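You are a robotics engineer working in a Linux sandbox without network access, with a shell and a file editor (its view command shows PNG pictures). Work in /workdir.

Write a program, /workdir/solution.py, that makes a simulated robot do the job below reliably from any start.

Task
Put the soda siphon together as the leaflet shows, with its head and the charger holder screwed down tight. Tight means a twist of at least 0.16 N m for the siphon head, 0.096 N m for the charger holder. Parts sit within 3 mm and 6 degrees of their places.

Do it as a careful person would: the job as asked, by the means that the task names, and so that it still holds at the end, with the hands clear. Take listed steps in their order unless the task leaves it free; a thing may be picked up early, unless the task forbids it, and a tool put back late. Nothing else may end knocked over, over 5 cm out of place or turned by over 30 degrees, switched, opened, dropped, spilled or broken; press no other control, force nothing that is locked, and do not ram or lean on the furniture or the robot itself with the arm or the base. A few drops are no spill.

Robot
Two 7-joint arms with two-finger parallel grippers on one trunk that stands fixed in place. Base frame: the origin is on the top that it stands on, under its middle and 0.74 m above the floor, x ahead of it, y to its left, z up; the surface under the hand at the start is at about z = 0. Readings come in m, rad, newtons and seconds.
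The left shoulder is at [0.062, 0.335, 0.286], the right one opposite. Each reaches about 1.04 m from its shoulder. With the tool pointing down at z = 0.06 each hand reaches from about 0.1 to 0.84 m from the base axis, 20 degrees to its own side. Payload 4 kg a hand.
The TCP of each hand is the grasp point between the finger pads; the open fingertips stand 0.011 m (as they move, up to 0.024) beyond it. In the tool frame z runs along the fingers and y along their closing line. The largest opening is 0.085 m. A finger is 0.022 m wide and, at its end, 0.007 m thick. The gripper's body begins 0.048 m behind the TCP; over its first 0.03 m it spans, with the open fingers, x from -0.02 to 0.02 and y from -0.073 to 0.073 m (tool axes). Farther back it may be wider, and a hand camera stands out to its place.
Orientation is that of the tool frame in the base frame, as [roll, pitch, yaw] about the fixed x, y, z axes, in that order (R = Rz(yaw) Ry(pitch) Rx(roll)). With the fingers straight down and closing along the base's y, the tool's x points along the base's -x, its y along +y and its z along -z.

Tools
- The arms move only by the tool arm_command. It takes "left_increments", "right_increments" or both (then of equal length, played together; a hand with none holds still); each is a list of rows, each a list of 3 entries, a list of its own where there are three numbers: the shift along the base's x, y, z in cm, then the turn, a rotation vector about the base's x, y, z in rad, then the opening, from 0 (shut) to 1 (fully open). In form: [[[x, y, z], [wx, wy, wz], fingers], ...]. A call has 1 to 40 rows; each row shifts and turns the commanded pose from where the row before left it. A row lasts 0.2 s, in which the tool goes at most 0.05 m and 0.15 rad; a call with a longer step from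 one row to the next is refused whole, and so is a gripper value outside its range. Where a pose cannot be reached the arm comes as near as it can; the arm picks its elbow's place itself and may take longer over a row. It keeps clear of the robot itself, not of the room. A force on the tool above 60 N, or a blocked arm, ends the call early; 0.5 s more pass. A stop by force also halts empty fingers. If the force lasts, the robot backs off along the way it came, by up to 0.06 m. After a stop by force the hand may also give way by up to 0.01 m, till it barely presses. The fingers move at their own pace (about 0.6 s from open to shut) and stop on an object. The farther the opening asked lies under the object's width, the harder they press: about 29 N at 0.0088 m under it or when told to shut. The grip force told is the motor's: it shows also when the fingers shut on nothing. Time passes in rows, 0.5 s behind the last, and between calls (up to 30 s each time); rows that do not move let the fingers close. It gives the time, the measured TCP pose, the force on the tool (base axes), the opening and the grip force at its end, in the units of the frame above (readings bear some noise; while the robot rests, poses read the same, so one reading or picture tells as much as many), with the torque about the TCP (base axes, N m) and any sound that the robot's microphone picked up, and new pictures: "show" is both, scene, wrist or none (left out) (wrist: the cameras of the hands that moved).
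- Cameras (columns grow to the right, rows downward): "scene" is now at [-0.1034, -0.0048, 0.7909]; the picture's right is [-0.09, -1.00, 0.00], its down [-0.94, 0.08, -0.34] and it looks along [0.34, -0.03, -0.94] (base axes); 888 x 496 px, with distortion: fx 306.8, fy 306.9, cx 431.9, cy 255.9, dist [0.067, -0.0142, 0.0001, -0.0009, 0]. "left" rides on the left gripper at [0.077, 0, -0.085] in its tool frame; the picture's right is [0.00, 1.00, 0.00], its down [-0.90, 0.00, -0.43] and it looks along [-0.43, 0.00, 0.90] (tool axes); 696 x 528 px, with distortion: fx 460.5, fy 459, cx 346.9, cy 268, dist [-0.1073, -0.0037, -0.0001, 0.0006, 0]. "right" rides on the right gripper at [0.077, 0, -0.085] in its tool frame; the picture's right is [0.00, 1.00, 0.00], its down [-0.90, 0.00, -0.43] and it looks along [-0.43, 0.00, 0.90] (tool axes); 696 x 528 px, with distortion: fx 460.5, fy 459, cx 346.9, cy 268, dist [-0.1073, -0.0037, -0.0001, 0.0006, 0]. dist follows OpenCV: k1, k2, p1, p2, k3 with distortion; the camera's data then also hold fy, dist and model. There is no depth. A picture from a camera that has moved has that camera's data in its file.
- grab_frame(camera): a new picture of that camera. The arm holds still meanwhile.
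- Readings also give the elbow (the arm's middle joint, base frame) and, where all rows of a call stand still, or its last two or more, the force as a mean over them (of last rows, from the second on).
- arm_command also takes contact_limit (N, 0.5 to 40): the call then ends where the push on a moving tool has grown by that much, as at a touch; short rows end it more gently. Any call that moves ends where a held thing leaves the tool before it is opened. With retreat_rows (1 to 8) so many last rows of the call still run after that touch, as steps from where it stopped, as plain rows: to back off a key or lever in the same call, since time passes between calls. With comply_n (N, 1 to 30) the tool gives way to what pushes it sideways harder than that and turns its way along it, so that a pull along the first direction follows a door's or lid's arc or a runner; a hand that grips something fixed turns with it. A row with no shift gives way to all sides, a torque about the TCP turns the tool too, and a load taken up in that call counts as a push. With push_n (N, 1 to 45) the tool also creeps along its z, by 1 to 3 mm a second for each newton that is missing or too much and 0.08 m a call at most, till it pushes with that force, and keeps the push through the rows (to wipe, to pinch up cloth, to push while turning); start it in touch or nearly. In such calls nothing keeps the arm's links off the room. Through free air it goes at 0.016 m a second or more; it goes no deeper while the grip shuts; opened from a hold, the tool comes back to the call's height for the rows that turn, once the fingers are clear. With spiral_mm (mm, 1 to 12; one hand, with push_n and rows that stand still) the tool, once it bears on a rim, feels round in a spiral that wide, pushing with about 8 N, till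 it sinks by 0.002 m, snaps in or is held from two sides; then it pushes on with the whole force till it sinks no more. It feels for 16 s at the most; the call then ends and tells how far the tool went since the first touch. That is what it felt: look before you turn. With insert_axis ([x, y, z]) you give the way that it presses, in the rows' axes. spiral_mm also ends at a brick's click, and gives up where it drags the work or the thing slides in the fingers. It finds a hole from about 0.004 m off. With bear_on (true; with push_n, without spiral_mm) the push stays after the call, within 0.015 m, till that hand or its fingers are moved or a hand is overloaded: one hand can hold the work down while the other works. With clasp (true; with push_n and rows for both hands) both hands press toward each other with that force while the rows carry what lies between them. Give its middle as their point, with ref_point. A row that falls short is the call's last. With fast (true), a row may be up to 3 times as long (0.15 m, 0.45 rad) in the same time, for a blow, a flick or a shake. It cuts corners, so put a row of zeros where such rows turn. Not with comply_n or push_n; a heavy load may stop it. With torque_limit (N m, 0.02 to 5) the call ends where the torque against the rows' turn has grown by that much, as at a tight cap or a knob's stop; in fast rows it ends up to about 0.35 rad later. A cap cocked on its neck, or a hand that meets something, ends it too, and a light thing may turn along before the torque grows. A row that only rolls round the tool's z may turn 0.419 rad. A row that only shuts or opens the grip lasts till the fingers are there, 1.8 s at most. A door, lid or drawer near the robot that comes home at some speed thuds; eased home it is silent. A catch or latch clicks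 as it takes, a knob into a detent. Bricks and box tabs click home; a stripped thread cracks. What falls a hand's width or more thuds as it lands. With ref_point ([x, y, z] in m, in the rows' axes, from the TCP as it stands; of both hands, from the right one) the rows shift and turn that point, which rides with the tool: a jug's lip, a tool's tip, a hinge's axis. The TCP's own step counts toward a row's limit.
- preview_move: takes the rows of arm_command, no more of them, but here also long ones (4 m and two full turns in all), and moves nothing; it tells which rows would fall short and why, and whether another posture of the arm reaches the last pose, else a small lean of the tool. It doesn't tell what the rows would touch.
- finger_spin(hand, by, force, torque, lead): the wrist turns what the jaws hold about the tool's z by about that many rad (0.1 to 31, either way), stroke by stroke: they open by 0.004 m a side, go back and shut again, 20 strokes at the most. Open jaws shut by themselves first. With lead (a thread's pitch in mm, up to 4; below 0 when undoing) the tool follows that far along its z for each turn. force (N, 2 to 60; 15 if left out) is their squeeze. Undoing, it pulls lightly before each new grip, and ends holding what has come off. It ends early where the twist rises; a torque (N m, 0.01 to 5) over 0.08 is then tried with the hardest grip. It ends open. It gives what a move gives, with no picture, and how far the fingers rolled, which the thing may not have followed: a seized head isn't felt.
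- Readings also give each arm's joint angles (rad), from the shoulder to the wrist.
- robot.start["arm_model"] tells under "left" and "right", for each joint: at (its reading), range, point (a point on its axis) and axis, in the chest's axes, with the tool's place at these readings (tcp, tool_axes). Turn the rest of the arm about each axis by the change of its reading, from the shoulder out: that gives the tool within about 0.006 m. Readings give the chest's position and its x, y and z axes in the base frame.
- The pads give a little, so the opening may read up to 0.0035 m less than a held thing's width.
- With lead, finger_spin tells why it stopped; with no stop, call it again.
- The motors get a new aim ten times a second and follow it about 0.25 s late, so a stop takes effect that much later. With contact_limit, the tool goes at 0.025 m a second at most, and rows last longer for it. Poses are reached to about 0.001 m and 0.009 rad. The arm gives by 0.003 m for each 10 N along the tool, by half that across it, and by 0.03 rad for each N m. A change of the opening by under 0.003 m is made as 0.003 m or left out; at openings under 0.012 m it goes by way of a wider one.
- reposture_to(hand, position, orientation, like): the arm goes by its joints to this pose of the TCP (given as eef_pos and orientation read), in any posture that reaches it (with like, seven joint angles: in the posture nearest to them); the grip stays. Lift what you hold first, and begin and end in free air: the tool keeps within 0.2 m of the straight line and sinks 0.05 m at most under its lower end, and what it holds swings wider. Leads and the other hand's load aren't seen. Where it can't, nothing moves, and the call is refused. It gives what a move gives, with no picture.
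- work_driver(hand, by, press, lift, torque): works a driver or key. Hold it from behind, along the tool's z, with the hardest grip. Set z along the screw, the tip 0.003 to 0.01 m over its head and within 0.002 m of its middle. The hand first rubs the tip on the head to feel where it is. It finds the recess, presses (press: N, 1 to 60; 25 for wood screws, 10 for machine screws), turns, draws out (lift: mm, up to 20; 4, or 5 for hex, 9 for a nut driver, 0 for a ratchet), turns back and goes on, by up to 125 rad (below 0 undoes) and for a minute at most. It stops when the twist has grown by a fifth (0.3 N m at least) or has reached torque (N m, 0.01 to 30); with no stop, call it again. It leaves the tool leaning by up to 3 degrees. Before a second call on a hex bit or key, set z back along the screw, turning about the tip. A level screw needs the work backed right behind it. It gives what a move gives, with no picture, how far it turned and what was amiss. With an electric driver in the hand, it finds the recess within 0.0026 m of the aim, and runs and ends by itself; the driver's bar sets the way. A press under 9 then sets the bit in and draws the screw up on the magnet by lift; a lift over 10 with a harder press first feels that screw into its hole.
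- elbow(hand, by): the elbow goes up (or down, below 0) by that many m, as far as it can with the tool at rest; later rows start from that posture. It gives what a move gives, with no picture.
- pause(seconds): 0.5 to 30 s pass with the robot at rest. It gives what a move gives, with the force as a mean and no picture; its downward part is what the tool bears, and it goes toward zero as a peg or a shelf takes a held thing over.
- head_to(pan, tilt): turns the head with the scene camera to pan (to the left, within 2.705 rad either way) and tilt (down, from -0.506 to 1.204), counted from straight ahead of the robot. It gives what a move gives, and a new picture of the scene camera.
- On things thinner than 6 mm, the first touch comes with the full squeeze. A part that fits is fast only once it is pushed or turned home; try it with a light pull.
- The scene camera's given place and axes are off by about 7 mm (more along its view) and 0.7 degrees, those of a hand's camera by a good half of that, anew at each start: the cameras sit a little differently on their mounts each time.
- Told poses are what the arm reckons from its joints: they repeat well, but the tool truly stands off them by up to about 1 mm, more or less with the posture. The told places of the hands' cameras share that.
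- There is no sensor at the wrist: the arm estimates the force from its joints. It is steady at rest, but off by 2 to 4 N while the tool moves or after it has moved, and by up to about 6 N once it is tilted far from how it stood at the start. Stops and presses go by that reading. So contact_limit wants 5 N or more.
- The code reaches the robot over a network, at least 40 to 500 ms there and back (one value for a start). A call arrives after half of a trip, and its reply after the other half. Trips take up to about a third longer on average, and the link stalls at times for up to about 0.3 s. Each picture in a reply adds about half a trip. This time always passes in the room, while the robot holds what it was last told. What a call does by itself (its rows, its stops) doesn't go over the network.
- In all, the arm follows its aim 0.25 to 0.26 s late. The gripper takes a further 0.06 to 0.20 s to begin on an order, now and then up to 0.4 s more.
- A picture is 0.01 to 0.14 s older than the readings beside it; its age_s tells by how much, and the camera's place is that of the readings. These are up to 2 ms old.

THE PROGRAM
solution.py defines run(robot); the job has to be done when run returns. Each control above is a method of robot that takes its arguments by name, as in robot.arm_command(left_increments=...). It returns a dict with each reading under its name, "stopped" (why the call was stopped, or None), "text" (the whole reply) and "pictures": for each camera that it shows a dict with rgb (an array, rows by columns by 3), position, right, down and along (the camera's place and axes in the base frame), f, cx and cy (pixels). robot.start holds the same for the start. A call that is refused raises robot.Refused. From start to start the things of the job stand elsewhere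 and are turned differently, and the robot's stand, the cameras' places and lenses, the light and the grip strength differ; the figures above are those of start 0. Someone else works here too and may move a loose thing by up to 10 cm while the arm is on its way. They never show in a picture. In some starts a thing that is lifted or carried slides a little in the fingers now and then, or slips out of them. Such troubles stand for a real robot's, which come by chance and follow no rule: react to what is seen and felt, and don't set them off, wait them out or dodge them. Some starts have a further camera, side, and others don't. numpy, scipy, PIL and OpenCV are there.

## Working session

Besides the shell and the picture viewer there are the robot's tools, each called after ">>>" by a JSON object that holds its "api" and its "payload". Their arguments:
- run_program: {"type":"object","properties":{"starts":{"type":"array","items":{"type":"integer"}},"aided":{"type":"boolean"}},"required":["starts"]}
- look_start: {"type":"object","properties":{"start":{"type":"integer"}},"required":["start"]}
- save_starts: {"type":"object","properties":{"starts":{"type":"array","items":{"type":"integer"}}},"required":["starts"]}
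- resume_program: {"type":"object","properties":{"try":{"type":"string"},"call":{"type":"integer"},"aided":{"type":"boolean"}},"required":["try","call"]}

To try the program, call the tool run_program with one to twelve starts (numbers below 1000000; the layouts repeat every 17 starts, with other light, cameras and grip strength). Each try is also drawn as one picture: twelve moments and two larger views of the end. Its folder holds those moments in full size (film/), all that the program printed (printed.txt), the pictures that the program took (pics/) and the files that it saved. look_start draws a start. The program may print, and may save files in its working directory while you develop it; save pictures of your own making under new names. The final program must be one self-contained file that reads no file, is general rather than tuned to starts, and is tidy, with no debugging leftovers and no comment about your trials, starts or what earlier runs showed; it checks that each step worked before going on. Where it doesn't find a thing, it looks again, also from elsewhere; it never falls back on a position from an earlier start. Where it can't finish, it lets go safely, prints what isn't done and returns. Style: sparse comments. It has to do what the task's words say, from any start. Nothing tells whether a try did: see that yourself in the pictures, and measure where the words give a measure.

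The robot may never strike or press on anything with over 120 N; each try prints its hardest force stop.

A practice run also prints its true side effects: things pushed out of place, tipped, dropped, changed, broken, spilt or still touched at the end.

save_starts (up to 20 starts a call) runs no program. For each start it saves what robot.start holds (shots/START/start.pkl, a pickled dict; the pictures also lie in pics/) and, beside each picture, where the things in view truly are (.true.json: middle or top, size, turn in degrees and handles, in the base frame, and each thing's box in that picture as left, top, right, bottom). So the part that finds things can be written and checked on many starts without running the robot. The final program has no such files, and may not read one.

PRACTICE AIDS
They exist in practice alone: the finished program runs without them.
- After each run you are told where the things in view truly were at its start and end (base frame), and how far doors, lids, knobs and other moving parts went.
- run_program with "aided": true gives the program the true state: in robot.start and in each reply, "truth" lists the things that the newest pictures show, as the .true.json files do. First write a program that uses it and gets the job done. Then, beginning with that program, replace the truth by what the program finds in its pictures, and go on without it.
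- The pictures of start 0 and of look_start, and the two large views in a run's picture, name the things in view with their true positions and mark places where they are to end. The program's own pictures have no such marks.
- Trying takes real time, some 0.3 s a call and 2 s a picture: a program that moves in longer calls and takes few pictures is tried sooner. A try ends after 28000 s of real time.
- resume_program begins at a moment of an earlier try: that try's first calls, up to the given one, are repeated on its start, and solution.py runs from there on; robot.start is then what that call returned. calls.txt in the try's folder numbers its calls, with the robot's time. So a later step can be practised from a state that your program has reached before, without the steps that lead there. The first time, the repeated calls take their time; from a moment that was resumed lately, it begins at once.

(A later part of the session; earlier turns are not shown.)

```bash
cd /workdir; cat src/80_*
```

```text
# ---------------------------------------------------------------- looking and handling

Held = namedtuple('Held', 'kind grasp pose')


class Worker:
    """Looks at parts, picks them up and puts them down."""

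    def __init__(self, robot):
        self.body = Body(robot)
        self.bench = None
        self.mount = {hand: MOUNT for hand in HANDS}
        self.gains = {}
        self.held = {}
        self.stood = {}
        self.failed = []

    def picture(self, camera):
        return self.body.robot.grab_frame(camera=camera)['pictures'][camera]

    def shot(self, camera):
        body, picture = self.body, self.picture(camera)
        eye, screen, tool = told_eye(picture), Shape(), None
        if camera in HANDS:
            tool = eye @ MOUNT.inv()
            eye = tool @ self.mount[camera]
        for hand in HANDS:
            screen += body.screen(hand) + finger_screen(body.opening(hand)).at(tool if hand == camera else body.pose(hand))
        shot = Shot(picture, eye, screen, tool)
        shot.gains = self.gains.get(camera, shot.gains)
        return shot

    def park(self, hand):
        """Parks an arm; if its way is barred, the other one goes first."""
        body, room = self.body, self.bench.room()
        try:
            body.travel(hand, body.parked(hand), room)
        except Blocked:
            for arm in (OTHER[hand], hand):
                body.travel(arm, body.parked(arm), room)

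    def move(self, hand, goal, **options):
        stopped = self.body.line(hand, goal, **options)
        if stopped:
            raise Setback(f'the {hand} hand stopped: {stopped}')

    def penalty(self, hand, tool):
        return sum(1.5 for other, pose in self.failed
                   if hand == other and np.linalg.norm(rotvec(tool.R @ pose.R.T)) < 0.5 and np.linalg.norm(tool.p - pose.p) < 0.06)

    def go(self, plan, alone=True):
        """Travels to where a plan begins. A pose that can't be reached is avoided from then on."""
        try:
            if alone:
                self.park(OTHER[plan.hand])
            self.body.travel(plan.hand, plan.posture, self.bench.room())
        except Setback:
            self.failed.append((plan.hand, plan.way[0]))
            raise

    def free_hands(self):
        return [hand for hand in HANDS if hand not in self.held]

    def viewpoints(self, point, distance, slants, hands, room, blind, dislike):
        """Plans that bring a hand's camera to look at a point."""
        plans = []
        for slant in slants:
            for bearing in np.arange(12) * np.pi / 6 if slant else [0]:
                back = np.cos(slant) * UP + np.sin(slant) * heading(bearing)
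                if blind.hides(point + distance * back, (point + 0.15 * distance * back)[None])[0]:
                    continue
                eyes = [Pose(point + distance * back, frame_about(-back, heading(bearing + roll)) @ turn([-0.1, 0, 0]))
                        for roll in np.arange(8) * np.pi / 4]
                tools = [eye @ MOUNT.inv() for eye in eyes]
                for tool, gap in zip(tools, clearance(room, tools, hand_balls(SPAN)).min(axis=1)):
                    cost = 2 * abs(slant - slants[0]) + 1.5 * (1 + tool.axis[2]) + dislike(back)
                    plans += [Plan(cost + self.penalty(hand, tool), hand, [tool]) for hand in hands if gap > 0.03]
        return plans

    def view(self, point, hands, slants=(0, 0.3, 0.6), distance=0.4, dislike=lambda back: 0):
        """Brings one of the hands to look at a point, and returns that hand."""
        room = self.bench.room()
        plan = self.body.choose(self.viewpoints(point, distance, slants, hands, room, self.bench.fixtures(), dislike), room)
        if plan is None:
            raise Setback('no place to look from')
        self.go(plan)
        self.open_wide(plan.hand)
        return plan.hand

    def open_wide(self, hand):
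        if self.body.asked[hand] < SPAN:
            self.body.grip(hand, SPAN)

    def calibrate(self, hand):
        pictures, openings = [], []
        for opening in (0.0, 0.04, SPAN):
            openings.append(self.body.grip(hand, opening))
            pictures.append(self.picture(hand))
        mount, support = calibrate(pictures, openings)
        if support > 0.55:
            self.mount[hand] = mount
        return support > 0.55

    def survey(self):
        """Finds the board, calibrates the hands' cameras over it, and looks the table over."""
        for pan in (None, 0.0, 0.4, -0.4):
            if pan is not None:
                self.body.call('head_to', pan=pan, tilt=1.2)
            shot = self.shot('scene')
            board = find_board(shot)
            if board:
                break
        else:
            raise Setback('the work board is not in sight')
        self.bench = bench = Bench(board, self.body.frame)
        bench.fit_board([shot], (8, 5, 3, 2))
        shots = {hand: [] for hand in HANDS}
        for hand, side in (('left', 1), ('right', -1)):
            for x, y in ((0.0, 0.1), (-0.02, 0.33), (-0.18, 0.3), (-0.18, 0.08)):
                self.view(bench.board.map([x, side * y, 0]), [hand])
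                if self.mount[hand] is not MOUNT or self.calibrate(hand):
                    shots[hand].append(self.shot(hand))
            if not shots[hand]:
                raise Setback(f'the {hand} camera does not show the fingers')
        bench.fit_board(shots['left'] + shots['right'], (20, 12, 8, 5, 3, 2, 1.2))
        for hand in HANDS:
            self.gains[hand] = bench.white_balance(shots[hand])
            for shot in shots[hand]:
                shot.gains = self.gains[hand]
        bench.spot(KINDS, shots['left'] + shots['right'])

    def missing(self):
        known = (*self.bench.loose, *self.bench.mounted, *(held.kind for held in self.held.values()))
        return [kind for kind in KINDS if kind not in known]

    def look_at_leaflet(self):
        with suppress(Setback):
            hand = self.view(self.bench.board.map([0.17, -0.125, 0.12]), self.free_hands(), (0.7, 0.5), dislike=lambda back: 8 * back[0])
            self.bench.find_leaflet(self.shot(hand))

    def find(self, kind):
        """Looks for a missing part from more and more places, beginning where it was last."""
        bench, last = self.bench, self.bench.lost.get(kind)
        places = [bench.board.map([x, y, 0]) for y in np.arange(-0.5, 0.51, 0.2) for x in (0.15, -0.05, -0.25)]
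        if last is not None:
            places = [last * [1, 1, 0]] + sorted(places, key=lambda place: np.linalg.norm(place - last))
        for slants, seen, faint in (((0, 0.3, 0.6), 0.7, False), ((0.6, 0.3), 0.45, False), ((0.3, 0, 0.6), 0.7, True)):
            for i, place in enumerate(places):
                if kind not in self.missing():
                    return
                if i == 1 and bench.leaflet is CORNER:
                    self.look_at_leaflet()
                with suppress(Setback):
                    bench.spot(self.missing(), [self.shot(self.view(place, self.free_hands(), slants))], seen, faint)
        if kind in self.missing():
            raise Lost(f'the {kind.name} is not to be found')

    def doubt(self, kind):
        """Has a loose part searched for afresh."""
        if kind in self.bench.loose:
            self.bench.lost[kind] = self.bench.remove(kind).p

    def forget(self, kind, shot):
        self.bench.lost[kind] = self.bench.remove(kind).p
        self.bench.spot([kind], [shot])
        raise Setback(f'the {kind.name} is not where it was')

    def look_at(self, kind, hand, earlier):
        """A new look at a part on the table or on the bottle."""
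        bench, shot = self.bench, self.shot(hand)
        if kind in bench.mounted or kind is BOTTLE and bench.mounted:
            if not bench.locate([shot]):
                self.forget(BOTTLE, shot)
        elif bench.track(kind, shot, earlier) is None:
            self.forget(kind, shot)
        earlier.append(shot)

    def grasp_plans(self, kind, options, hands):
        pose = self.bench.pose(kind)
        return [Plan(cost + self.penalty(hand, grasp.way(pose)[0]), hand, grasp.way(pose), grasp)
                for cost, grasp in ranked_grasps(self.bench, kind, options, pose) for hand in hands]

    def reach(self, kind, plan, alone=True):
        """Brings an open hand to a part, looking at it on the way."""
        bench, hand, grasp, shots = self.bench, plan.hand, plan.grasp, []
        pose = plan.way[-1] @ grasp.tool.inv()
        self.go(plan, alone)
        try:
            for near_by in (False, True):
                self.look_at(kind, hand, shots)
                now = bench.pose(kind)
                if np.linalg.norm(now.map(kind.body.middle) - pose.map(kind.body.middle)) > 0.012 or angle_between(now.axis, pose.axis) > 0.35:
                    raise Setback(f'the {kind.name} has moved')
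                if not ranked_grasps(bench, kind, [grasp], now.spun_like(pose), now):
                    raise Setback(f'no room at the {kind.name}')
                _, outside, on = grasp.way(now.spun_like(pose))
                self.move(hand, on.along(-0.025) if near_by else outside, opening=grasp.opening, step=0.025)
            self.move(hand, on, step=0.004, contact_limit=8)
        except Setback:
            self.failed.append((hand, plan.way[0]))
            self.back_out(plan)
            raise

    def back_out(self, plan):
        body, hand = self.body, plan.hand
        if body.asked[hand] < plan.grasp.opening:
            body.grip(hand, plan.grasp.opening)
        depth = (body.aim[hand].p - plan.way[1].p) @ plan.way[1].axis
        if depth > 0.005:
            body.line(hand, body.aim[hand].along(-depth), step=0.015)

    def squeeze(self, plan):
        grasp = plan.grasp
        width = self.body.grip(plan.hand, grasp.width - (0.005 if grasp.kind is SEAL else 0.009))
        if not self.gripping(plan.hand) or abs(width - grasp.width + 0.0015) > 0.004:
            self.failed.append((plan.hand, plan.way[0]))
            self.back_out(plan)
            raise Setback(f'the fingers missed the {grasp.kind.name}')

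    def gripping(self, hand):
        return self.body.reading[hand + '_finger_force'] > 1 and self.body.opening(hand) > self.body.asked[hand] + 0.0005

    def pick(self, kind):
        """Takes a part and lifts it just clear. Returns the hand."""
        bench, body = self.bench, self.body
        pose = bench.pose(kind)
        options = body_grasps((45, 60, 75, 90), (0.07, 0.105)) if kind is BOTTLE else []
        if kind is not BOTTLE or set(bench.mounted) <= {COLLAR}:
            options += grasps(kind, pose)
        plan = body.choose(self.grasp_plans(kind, options, self.free_hands()), bench.room())
        if plan is None:
            self.doubt(kind)
            raise Setback(f'the {kind.name} is out of reach')
        self.reach(kind, plan)
        hand, on = plan.hand, body.aim[plan.hand]
        try:
            self.squeeze(plan)
        except Setback:
            self.doubt(kind)
            raise
        pose = bench.remove(kind)
        if kind not in (BOTTLE, HEAD):
            pose = Pose(pose.p, frame_about(pose.axis, np.cross(on.R[:, 1], pose.axis)))
        if STANDS.at(bench.board).distance(pose.map(kind.hull)).min() < -0.003:
            self.stood[kind] = pose
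        self.hold(hand, Held(kind, plan.grasp, on.inv() @ pose))
        lift, around = 0.015 * UP, STANDS.at(bench.board) + bench.things()
        if pose.axis[2] > 0.9 and around.distance(pose.map(kind.hull)).min() < 0.001:
            free = (rise for rise in np.arange(0.02, 0.2, 0.01) if around.distance(pose.along(rise).map(kind.hull)).min() > 0.008)
            lift = next(free, 0.02) * pose.axis
        self.move(hand, on.shifted(lift), step=0.012)
        self.check_hold(hand, self.holding_shot(hand))
        return hand

    def hold(self, hand, held):
        self.held[hand] = held
        self.body.load[hand] = held.pose.map(held.kind.hull[::max(1, len(held.kind.hull) // 80)])

    def let_go(self, hand):
        """Opens the fingers and draws the hand back. Returns where the part was."""
        body, held = self.body, self.held.pop(hand)
        pose = body.pose(hand) @ held.pose
        body.load[hand] = np.empty((0, 3))
        body.grip(hand, held.grasp.width + min(held.grasp.spare, 0.014))
        body.line(hand, body.aim[hand].along(-0.05), step=0.015)
        return pose

    def check_hold(self, hand, *shots):
        """Measures how the part sits in the fingers, from that hand's picture and any from the side."""
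        (kind, grasp, before), tool = self.held[hand], shots[0].tool
        shots, others = [shot.within(tool) for shot in shots], self.bench.things().at(tool.inv())
        shape, middle, grip = self.bench.shape(kind), kind.body.middle, before.unmap(np.zeros(3))[2] * UP
        if kind is SEAL:
            shape = Shape(Squashed(kind.body, min(1, (self.body.opening(hand) + 0.001) / grasp.width)))

        def prior(pose):
            return np.r_[(pose.map(grip) - before.map(grip) * [1, 0, 1]) / [0.002, 0.0003, 0.002], pose.axis[1] / 0.02,
                         rotvec(pose.R @ before.R.T) / 0.1]
        start = before.shifted(-before.map(grip)[1] * NORTH)
        best = fit(shape, start, middle, shots, prior, others, play=1e-5)
        if best.support < 0.66:
            slides, step = lattice(EAST, UP, 0.015, 0.0007), min(0.04, 0.002 / kind.height)
            tries = [slide_search(shots, shape, start.turned(turn(a * NORTH), np.zeros(3)), middle, slides, others)
                     for a in np.arange(-0.8, 0.81, step)]
            for _, pose in sorted(tries, key=lambda entry: -entry[0])[:4]:
                found = fit(shape, pose, middle, shots, prior, others, play=1e-5)
                best = found if found.support * min(1, found.seen / max(best.seen, 0.1)) > best.support + 0.05 else best
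        if best.support > 0.35:
            self.hold(hand, Held(kind, grasp, best.pose))

    def holding_shot(self, hand):
        shot = self.shot(hand)
        if not self.gripping(hand):
            raise Setback(f'the {self.held[hand].kind.name} has left the fingers')
        return shot

    def resting_places(self, hand, dislike):
        """Plans that carry a held part in straight lines, as low as can be, to a free place on the board."""
        bench, (kind, grasp, held), start = self.bench, self.held[hand], self.body.aim[hand]
        spots = bench.board.map(lattice(0.11 * EAST, 0.33 * NORTH, 1, 0.14) + BOARD_TOP * UP)
        crowding = np.maximum(0.13 - bench.obstacles().distance(spots + 0.02 * UP) + kind.body.bound / 2, 0)
        now = (start @ held).R
        stances = [(0.0, np.eye(3))] if kind is not TUBE else []
        if kind is HEAD:
            stances += [(1.0, R) for R in kind.lying]
        elif kind is not BOTTLE and not kind.ring:
            stances += [(1.0, kind.lying[0] @ turn(roll * UP)) for roll in (np.pi / 2, -np.pi / 2)]
        plans, floor = [], Shape((BOARD, ORIGIN))
        for extra, R in stances:
            for yaw in np.arange(12) * np.pi / 6:
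                part = Pose([0, 0, -(kind.hull @ R.T)[:, 2].min()], turn(yaw * UP) @ R)
                part = part.shifted(-part.map(kind.body.middle) * [1, 1, 0])
                tool, spin = part @ held.inv(), np.linalg.norm(rotvec(part.R @ now.T))
                if tool.axis[2] < 0.1 and clearance(floor, [tool.shifted(BOARD_TOP * UP)], hand_balls(grasp.width)).min() > 0.0003:
                    costs = 25 * crowding + dislike(spots + 0.2 * part.axis) + 2 * np.linalg.norm(spots + tool.p - start.p, axis=1)
                    for i in np.argsort(costs)[:25]:
                        for lift in (0.015, 0.06, 0.12, 0.2):
                            end = tool.shifted(spots[i])
                            way = [start.shifted((lift - 0.015) * UP), end.shifted(lift * UP), end]
                            plans.append(Plan(costs[i] + extra + 0.4 * spin + 10 * lift, hand, way))
        return sorted(plans, key=lambda plan: plan.cost)

    def carry(self, hand, plans):
        """Takes the held part to over one of the places, in straight lines if it can. Returns the tool's pose there."""
        bench, body = self.bench, self.body
        room, obstacles, balls, free = bench.room(), bench.obstacles(), body.balls(hand), []
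        for plan in plans:
            high, over, end = plan.way
            across = [high.toward(over, share) for share in np.linspace(0, 1, 13)]
            gaps = clearance(obstacles, [*across, end], balls).min(axis=1)
            if gaps[-2:].min() > 0.012 and over.p[2] > end.p[2] + 0.1:
                free.append(plan._replace(way=[over, end, end.along(-0.05)]))
            if (gaps[2:] > 0.012).all() and gaps[1] > min(gaps[0], 0.012) - 0.001 and clearance(bench.floor(), across[1:], balls).min() > 0.003:
                if body.follow(hand, [*across, end, end.along(-0.05)], room, start=body.joints(hand))[0] is not None:
                    self.move(hand, high, step=0.015)
                    self.move(hand, over, step=0.015)
                    return end
        plan = body.choose(free, room) if self.held[hand].kind is not BOTTLE else None
        if plan is None:
            raise Setback(f'no place to put the {self.held[hand].kind.name} down')
        self.swing_load(plan)
        return plan.way[1]

    def swing_load(self, plan):
        aim = self.body.aim[plan.hand]
        if (aim @ self.held[plan.hand].pose).p[2] < 0.08:
            self.move(plan.hand, aim.along(-0.04).shifted(0.06 * UP), step=0.02)
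        self.go(plan)

    def carry_to_stand(self, hand):
        """Takes the held part to over the stand that it came from. Returns the tool's pose for it in there."""
        kind, _, held = self.held[hand]
        ends = [self.stood[kind] @ Pose(np.zeros(3), turn(spin * UP)) @ held.inv() for spin in np.arange(8) * np.pi / 4]
        plan = self.body.choose([Plan(0, hand, [end.shifted(0.085 * UP), end]) for end in ends], self.bench.room())
        if plan is None:
            raise Setback(f'no way to the stand of the {kind.name}')
        self.swing_load(plan)
        return plan.way[1]

    def put_down(self, hand, dislike=lambda wrists: 12 * np.abs(wrists[:, 0] - 0.37)):
        """Puts the held part where it is handy: `dislike` rates where the wrist would be that takes it again."""
        body, (kind, _, held) = self.body, self.held[hand]
        to_stand = kind in self.stood and -held.axis[2] > 0.85
        part = (self.carry_to_stand(hand) if to_stand else self.carry(hand, self.resting_places(hand, dislike))) @ held
        self.check_hold(hand, self.holding_shot(hand))
        end = part @ self.held[hand].pose.inv()
        self.move(hand, end.shifted((body.aim[hand].p - end.p) * UP))
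        self.move(hand, end.shifted(0.008 * UP), step=0.005, contact_limit=8)
        body.line(hand, end.shifted(-0.001 * UP), step=0.0015, contact_limit=6)
        self.let_go(hand)
        self.bench.loose[kind] = part
        body.line(hand, body.aim[hand].shifted(0.06 * UP))
        self.look_at(kind, hand, [])
```

```bash
cd /workdir; cat src/90_*
```

```text
# ---------------------------------------------------------------- the job

# What each part goes onto, and heights of its lower end over the bottle's foot: where it first meets something,
# where it enters its fit, where it comes to rest, and where it is screwed down to; then its pitch and twist.
Place = namedtuple('Place', 'onto top rim rest tight pitch twist', defaults=(None, None, None))
PLACES = {
    COLLAR: Place(BOTTLE, 0.162, 0.162, 0.13),
    SLEEVE: Place(BOTTLE, 0.162, 0.162, 0.12),
    TUBE: Place(SLEEVE, 0.17, 0.17, 0.016),
    SEAL: Place(TUBE, 0.18, 0.18, 0.17),
    HEAD: Place(BOTTLE, 0.18, 0.162, 0.155, 0.146, 0.003, 0.16),
    CHARGER: Place(HEAD, 0.224, 0.224, 0.198),
    HOLDER: Place(HEAD, 0.263, 0.224, 0.217, 0.208, 0.002, 0.096),
}
SPIN_TWIST = 0.2
WORK_SPOT = np.array([0.31, 0.0])


class Misplaced(Setback):
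    """A part is on the bottle, but not in its place."""


def upright(height, like):
    """A pose on the bottle's axis, turned about it like another."""
    return Pose(height * UP, np.eye(3)).spun_like(like)


class Job(Worker):
    def __init__(self, robot):
        super().__init__(robot)
        self.seated, self.done, self.tries = set(), set(), Counter()

    def awkwardness(self, spots):
        """How badly a place suits two hands working on the bottle."""
        return 12 * np.maximum(np.linalg.norm((spots[..., :2] - WORK_SPOT) * [1, 0.7], axis=-1) - 0.03, 0)

    def ready_bottle(self):
        """Sees to it that the bottle stands squarely where both hands can work on it."""
        bench = self.bench
        self.find(BOTTLE)
        if BOTTLE in bench.loose:
            pose = bench.loose[BOTTLE]
            if self.awkwardness(pose.p) < 1.1 and pose.axis[2] > 0.999 and abs(bench.off_board(pose.p)) > BOTTLE.radius - 0.004:
                return
            self.pick(BOTTLE)
        self.put_down(self.hand_with(BOTTLE), self.awkwardness)

    def hand_with(self, kind):
        return next((hand for hand, held in self.held.items() if held.kind is kind), None)

    def bring(self, kind, hand):
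        """Carries a part over the bottle. Returns the plan, or None if it can't be fitted as it is held."""
        bench, body, place, (_, grasp, held) = self.bench, self.body, PLACES[kind], self.held[hand]
        self.tries[grasp] += 1
        if self.tries[grasp] % 4 == 0 or not -0.6 < np.arctan2(-held.axis[0], -held.axis[2]) < 1.2:
            return None
        bottle, room, plans = bench.loose[BOTTLE], bench.room(), []
        for spin in np.arange(16) * np.pi / 8:
            way = [bottle @ Pose(z * UP, turn(spin * UP)) @ held.inv() for z in (place.top + 0.035, place.rim, place.rest)]
            way.append(way[-1].along(-0.05))
            if clearance(room, way, hand_balls(grasp.width + 0.006)).min() > -0.001 and way[0].axis[2] < 0.05:
                plans.append(Plan(self.penalty(hand, way[0]), hand, way))
        plan = body.choose(plans, room)
        if plan:
            self.swing_load(plan)
        return plan

    def watch(self, hand, point, way=()):
        """Brings the other hand's camera to see a point from the side. Returns the hands that have it in view."""
        bench, body, watcher = self.bench, self.body, OTHER[hand]
        room = bench.room() + body.taken(hand, body.joints(hand), way)
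        own = unit(((body.pose(hand) @ MOUNT).p - point) * [1, 1, 0])
        side = NORTH if watcher == 'left' else -NORTH

        def dislike(back):
            return 2 * (back @ own) ** 2 + 3 * max(back @ own, 0) ** 2 + 1.5 * max(0.6 - back @ side, 0)
        for _ in range(3):
            plans = self.viewpoints(point, 0.24, (1.2, 1.0, 0.8), [watcher], room, bench.clutter(BOTTLE) + body.screen(hand), dislike)
            plan = body.choose(plans, room, alone=False)
            if plan is None:
                break
            with suppress(Blocked):
                self.go(plan, alone=False)
                self.open_wide(watcher)
                return [hand, watcher]
        body.travel(watcher, body.parked(watcher), bench.room())
        return [hand]

    def measure(self, kind, hands):
        """Measures the held part and what it is to go onto. Returns the part's pose and the middle of the opening for it."""
        bench, hand, onto = self.bench, hands[0], PLACES[kind].onto
        shots = [self.holding_shot(hand), *map(self.shot, hands[1:])]
        if not bench.locate(shots, kind.shape.at(shots[0].tool @ self.held[hand].pose)):
            self.forget(BOTTLE, shots[-1])
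        self.check_hold(hand, *shots)
        part, under, top = shots[0].tool @ self.held[hand].pose, bench.pose(onto), onto.height * UP
        if onto is not BOTTLE:
            found = bench.inspect(onto, shots, play=0.0005, tilt=0.005, cover=kind.shape.at(part))
            if found.support > 0.4 and np.linalg.norm((found.pose.map(top) - under.map(top))[:2]) < 0.002:
                under = found.pose
        return part, under.map(top)

    def line_up(self, kind, hands, height, aside=np.zeros(3)):
        """Sets the held part squarely over its place, at a height. Returns how far off it was."""
        part, mouth = self.measure(kind, hands)
        bottle, held = self.bench.loose[BOTTLE], self.held[hands[0]].pose
        square = part if kind.ring and angle_between(part.axis, bottle.axis) < 0.05 else bottle
        goal = Pose(mouth + aside + (height - bottle.unmap(mouth)[2]) * bottle.axis, square.R).spun_like(part)
        lag = ((self.body.aim[hands[0]] @ held).p - part.p) * [1, 1, 0]
        self.move(hands[0], goal.shifted(0.8 * np.clip(lag, -0.002, 0.002)) @ held.inv(), step=0.008)
        return np.linalg.norm(bottle.R.T[:2] @ (goal.p - part.p))

    def lower(self, kind, hands, height):
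        """Lowers the lined-up part into its place. Returns whether it got there."""
        body, hand, place, bottle = self.body, hands[0], PLACES[kind], self.bench.loose[BOTTLE]
        for goal in [place.rim - 0.006] * (place.rim - place.rest > 0.009) + [place.rest]:
            end = body.aim[hand].shifted((goal - height - 0.001 * (goal == place.rest)) * bottle.axis)
            if height - goal < 0.015 or not body.line(hand, end.shifted(0.006 * bottle.axis), step=0.004, contact_limit=6):
                body.line(hand, end, step=0.0015, contact_limit=6)
            part, _ = self.measure(kind, hands)
            height = self.bench.loose[BOTTLE].unmap(part.p)[2]
            if height > goal + 0.0035 or angle_between(part.axis, bottle.axis) > 0.12:
                return False
        return True

    def draw_out(self, hand, height):
        """Lifts the held part straight up till its lower end is at a height over the bottle's foot."""
        body = self.body
        rise = height + BOARD_TOP - (body.pose(hand) @ self.held[hand].pose).p[2]
        if rise > 0:
            body.line(hand, body.aim[hand].shifted(rise * UP), step=0.008)

    def insert(self, kind, hand, way):
        """Guides the part into its place, watched from more than one side if need be. Returns the hands that see it."""
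        place = PLACES[kind]
        self.line_up(kind, [hand], place.top + 0.02)
        for attempt in range(6):
            if attempt % 2 == 0:
                hands = self.watch(hand, self.bench.loose[BOTTLE].map(place.rim * UP), way)
            if attempt == 0 and place.top > place.rim:
                self.line_up(kind, hands, place.top + 0.005)
            aside = 0.0008 * heading(0.9 * attempt) * (attempt % 2 and attempt > 1)
            for gap in (0.01, 0.006, 0.004, 0.003, 0.003):
                if self.line_up(kind, hands, place.rim + gap, aside) < 0.0006 and gap < 0.005:
                    break
            if self.lower(kind, hands, place.rim + gap):
                return hands
            self.draw_out(hand, place.rim + 0.012)
            self.failed.append((hands[-1], self.body.pose(hands[-1])))
        self.failed.append((hand, way[0]))
        raise Setback(f'the {kind.name} does not go in')

    def seat(self, kind, hand):
        plan = self.bring(kind, hand)
        if plan is None:
            self.put_down(hand)
            raise Setback(f'the {kind.name} needs another grip')
        try:
            hands = self.insert(kind, hand, plan.way)
        except Setback:
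            if self.gripping(hand):
                self.draw_out(hand, PLACES[kind].top + 0.03)
            raise
        self.leave_on_bottle(hand)
        if not self.verify(kind, [self.shot(camera) for camera in hands]):
            self.look_over(kind)

    def leave_on_bottle(self, hand):
        kind = self.held[hand].kind
        pose = self.bench.loose[BOTTLE].inv() @ self.let_go(hand)
        self.bench.mounted[kind] = upright(PLACES[kind].rest, pose)

    def verify(self, kind, shots):
        """Returns whether a part that was let go over the bottle is seen there. One that is stuck higher up is a setback."""
        bench, place = self.bench, PLACES[kind]
        pose = bench.mounted.pop(kind)
        located = bench.locate(shots, kind.shape.at(bench.loose[BOTTLE] @ pose))
        bench.mounted[kind] = pose
        if not located:
            self.forget(BOTTLE, shots[-1])
        lowest = place.tight or place.rest
        found = bench.inspect(kind, shots, [upright(z, pose) for z in np.arange(lowest - 0.002, place.rest + 0.004, 0.002)], tilt=0.03)
        presence = bench.presence(kind, found, shots)
        if presence < 0.7:
            tilts = [np.eye(3)] + [turn(0.2 * heading(a)) for a in np.arange(4) * np.pi / 2 if kind is not TUBE]
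            starts = [upright(z, pose) @ Pose(np.zeros(3), tilt @ turn(spin * UP)) for z in np.arange(lowest, place.top + 0.008, 0.004)
                      for tilt in tilts for spin in (np.arange(12) * np.pi / 6 if kind is HEAD else (0,))]
            astray = bench.inspect(kind, shots, starts, play=0.005, tilt=0.2)
            if bench.presence(kind, astray, shots) > max(presence + 0.05, 0.45):
                found = astray
            elif presence < 0.35:
                return False
        bench.mounted[kind] = pose = bench.loose[BOTTLE].inv() @ found.pose
        top = pose.map(kind.height * UP)
        if not lowest - 0.004 < top[2] - kind.height < place.rest + 0.0025 or pose.axis[2] < np.cos(0.09) or np.hypot(*top[:2]) > 0.004:
            raise Misplaced(f'the {kind.name} is not in its place')
        bench.mounted[kind] = upright(np.clip(pose.p[2], lowest, place.rest), pose)
        self.seated.add(kind)
        return True

    def plan_screwing(self, kind):
        """Plans for one hand to steady the bottle and for the other to take the part from above."""
        bench, body, pairs = self.bench, self.body, []
        holds = body_grasps((80, 85, 90, -85), (0.07, 0.09, 0.1, 0.108))
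        gaps = clearance(SWEEP, [grasp.tool for grasp in holds], hand_balls(0.06)).min(axis=1)
        holds = self.grasp_plans(BOTTLE, [grasp for grasp, gap in zip(holds, gaps) if gap > 0.01], HANDS)
        tops = [Grasp(kind, side, 0, 0, 0.02) for side in np.arange(12) * np.pi / 6]
        for hand in HANDS:
            turning = body.choose(self.grasp_plans(kind, tops, [hand]), bench.room())
            if turning:
                on = turning.way[-1]
                rolls = [on.rolled(-angle) for angle in np.arange(1, 6) * np.pi / 3]
                taken = body.taken(hand, turning.posture, [*turning.way, *rolls])
                plans = [plan for plan in holds if plan.hand != hand and clearance(taken, plan.way[1:], hand_balls(SPAN)).min() > 0.015]
                steadying = body.choose(plans, bench.room() + taken)
                if steadying:
                    pairs.append((steadying, turning))
        if not pairs:
            raise Setback(f'no way to hold the bottle and turn the {kind.name}')
        return min(pairs, key=lambda pair: pair[0].cost + pair[1].cost)

    def height_on_thread(self, kind, hand):
        """Looks at the part between the open fingers, notes how it sits now and where the bottle has crept. Returns its height."""
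        bench, place = self.bench, PLACES[kind]
        spins = np.arange(24) * np.pi / 12 if kind is HEAD else (0,)
        starts = [Pose(z * UP, turn(spin * UP)) for z in np.arange(place.tight, place.rest + 0.001, 0.003) for spin in spins]
        found = bench.inspect(kind, [self.shot(hand)], starts, tilt=0.01)
        if found.support < 0.3:
            self.seated.discard(kind)
            raise Setback(f'the {kind.name} is not between the fingers')
        pose = bench.loose[BOTTLE].inv() @ found.pose
        bench.loose[BOTTLE] @= ORIGIN.shifted(pose.map(kind.height * UP) * [1, 1, 0])
        bench.mounted[kind] = upright(pose.p[2], pose)
        return pose.p[2]

    def spin(self, kind, hand, turns):
        body, place = self.body, PLACES[kind]
        reply = body.call('finger_spin', hand=hand, by=2 * np.pi * turns, force=25, torque=SPIN_TWIST * (1 if turns > 0 else 3),
                          lead=1000 * place.pitch * np.sign(turns))
        body.aim[hand], body.asked[hand] = body.pose(hand), body.opening(hand)
        return reply['stopped']

    def run_down(self, kind, hand):
        """Turns the part till the twist stops it twice running. One that stays high on its thread is undone again."""
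        body, place, stops = self.body, PLACES[kind], 0
        height = self.height_on_thread(kind, hand)
        depth = height - body.pose(hand).p[2]
        for _ in range(12):
            stops = stops + 1 if self.spin(kind, hand, 1) else 0
            height = self.height_on_thread(kind, hand)
            if stops == 2 or height - body.pose(hand).p[2] > depth + 0.005:
                break
        if height > place.tight + 0.0045:
            self.seated.discard(kind)
            self.spin(kind, hand, -0.5 - max(place.rest - height, 0) / place.pitch)
            raise Setback(f'the {kind.name} does not go down its thread')
        if stops < 2:
            raise Setback(f'the {kind.name} does not get tight')

    def plan_leverage(self, hand):
        """Plans a grip on the head's body, between spout and lever, which can twist twice as hard as one on its stub."""
        self.bench.find_spout(self.shot(hand))
        plans = []
        for plan in self.grasp_plans(HEAD, [Grasp(HEAD, side, 0, 0, 0.022, (0.024, 0.045)) for side in (0, np.pi)], [hand]):
            overhead, outside, on = plan.way
            plans.append(plan._replace(way=[overhead, outside, on.rolled(0.66), on]))
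        return self.body.choose(plans, self.bench.room(), alone=False)

    def tighten(self, kind, hand):
        """Turns the part slowly, in the hardest grip, till double the twist asked for has stopped it twice."""
        body, wide = self.body, self.body.asked[hand]
        for angle in (0.46, 0.2):
            body.grip(hand, 0)
            stopped = body.line(hand, body.aim[hand].rolled(angle), arc=0.012, torque_limit=2 * PLACES[kind].twist)
            body.grip(hand, wide)
            if 'torque' not in (stopped or ''):
                raise Setback(f'the {kind.name} does not get tight')

    def work_on(self, plan, action):
        self.reach(plan.grasp.kind, plan, alone=False)
        try:
            action(plan.grasp.kind, plan.hand)
        finally:
            self.back_out(plan)

    def screw(self, kind):
        bench, place = self.bench, PLACES[kind]
        steadying, turning = self.plan_screwing(kind)
        self.reach(BOTTLE, steadying)
        self.squeeze(steadying)
        try:
            self.work_on(turning, self.run_down)
            if kind is HEAD and (levering := self.plan_leverage(turning.hand)):
                self.work_on(levering, self.tighten)
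        finally:
            self.back_out(steadying)
        self.look_over(kind)
        if bench.mounted[kind].p[2] > place.tight + 0.002:
            raise Setback(f'the {kind.name} is not fully down')
        bench.mounted[kind] = upright(place.tight, bench.mounted[kind])

    def look_over(self, kind):
        """Checks a part on the bottle from two sides."""
        self.seated.discard(kind)
        top = self.bench.loose[BOTTLE].map(PLACES[kind].rim * UP)
        shots = [self.shot(self.view(top, [hand], (1.0, 0.8, 0.6), 0.28)) for hand in HANDS]
        if not self.verify(kind, shots):
            self.forget(kind, shots[-1])

    def fit_part(self, kind):
        bench = self.bench
        self.ready_bottle()
        if kind in bench.mounted and kind not in self.seated:
            with suppress(Misplaced):
                self.look_over(kind)
        if kind not in self.seated:
            self.find(kind)
            self.seat(kind, self.hand_with(kind) or self.pick(kind))
        if PLACES[kind].twist:
            self.screw(kind)
        self.done.add(kind)

    def recover(self):
        """Opens a hand that has lost its part. A part lost over the bottle is looked for there first."""
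        bench = self.bench
        for hand, (kind, _, held) in list(self.held.items()):
            if not self.gripping(hand):
                lost = (self.body.pose(hand) @ held).p
                if BOTTLE in bench.loose and np.linalg.norm((lost - bench.loose[BOTTLE].p)[:2]) < 0.03:
                    self.leave_on_bottle(hand)
                else:
                    bench.lost[kind] = self.let_go(hand).p

    def persist(self, step, *arguments, patience=20):
        """Does a step, and after a setback does it again."""
        while True:
            try:
                return step(*arguments)
            except (Setback, self.body.robot.Refused) as trouble:
                patience -= 10 if isinstance(trouble, Lost) else 1
                self.recover()
                if patience <= 0:
                    raise

    def assemble(self):
        self.persist(self.survey, patience=3)
        for kind in self.missing():
            with suppress(Setback):
                self.find(kind)
        for kind in PLACES:
            self.persist(self.fit_part, kind)

    def withdraw(self):
        """Puts down what is still held and takes both hands away."""
        body, refusals = self.body, (Setback, self.body.robot.Refused)
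        for hand in list(self.held):
            with suppress(*refusals):
                self.put_down(hand)
            if hand in self.held:
                body.line(hand, body.aim[hand].shifted(-body.aim[hand].p[2] * UP), step=0.01, contact_limit=6)
                self.let_go(hand)
        for hand in HANDS * bool(self.bench):
            with suppress(*refusals):
                self.persist(self.park, hand, patience=3)


def run(robot):
    job = Job(robot)
    try:
        job.assemble()
    except Exception as trouble:
        print(f'Stopped: {trouble}.')
    job.withdraw()
    left = [kind.name for kind in PLACES if kind not in job.done]
    print(f'Not done: {", ".join(left)}.' if left else 'The siphon is put together, with head and charger holder tight.')
```

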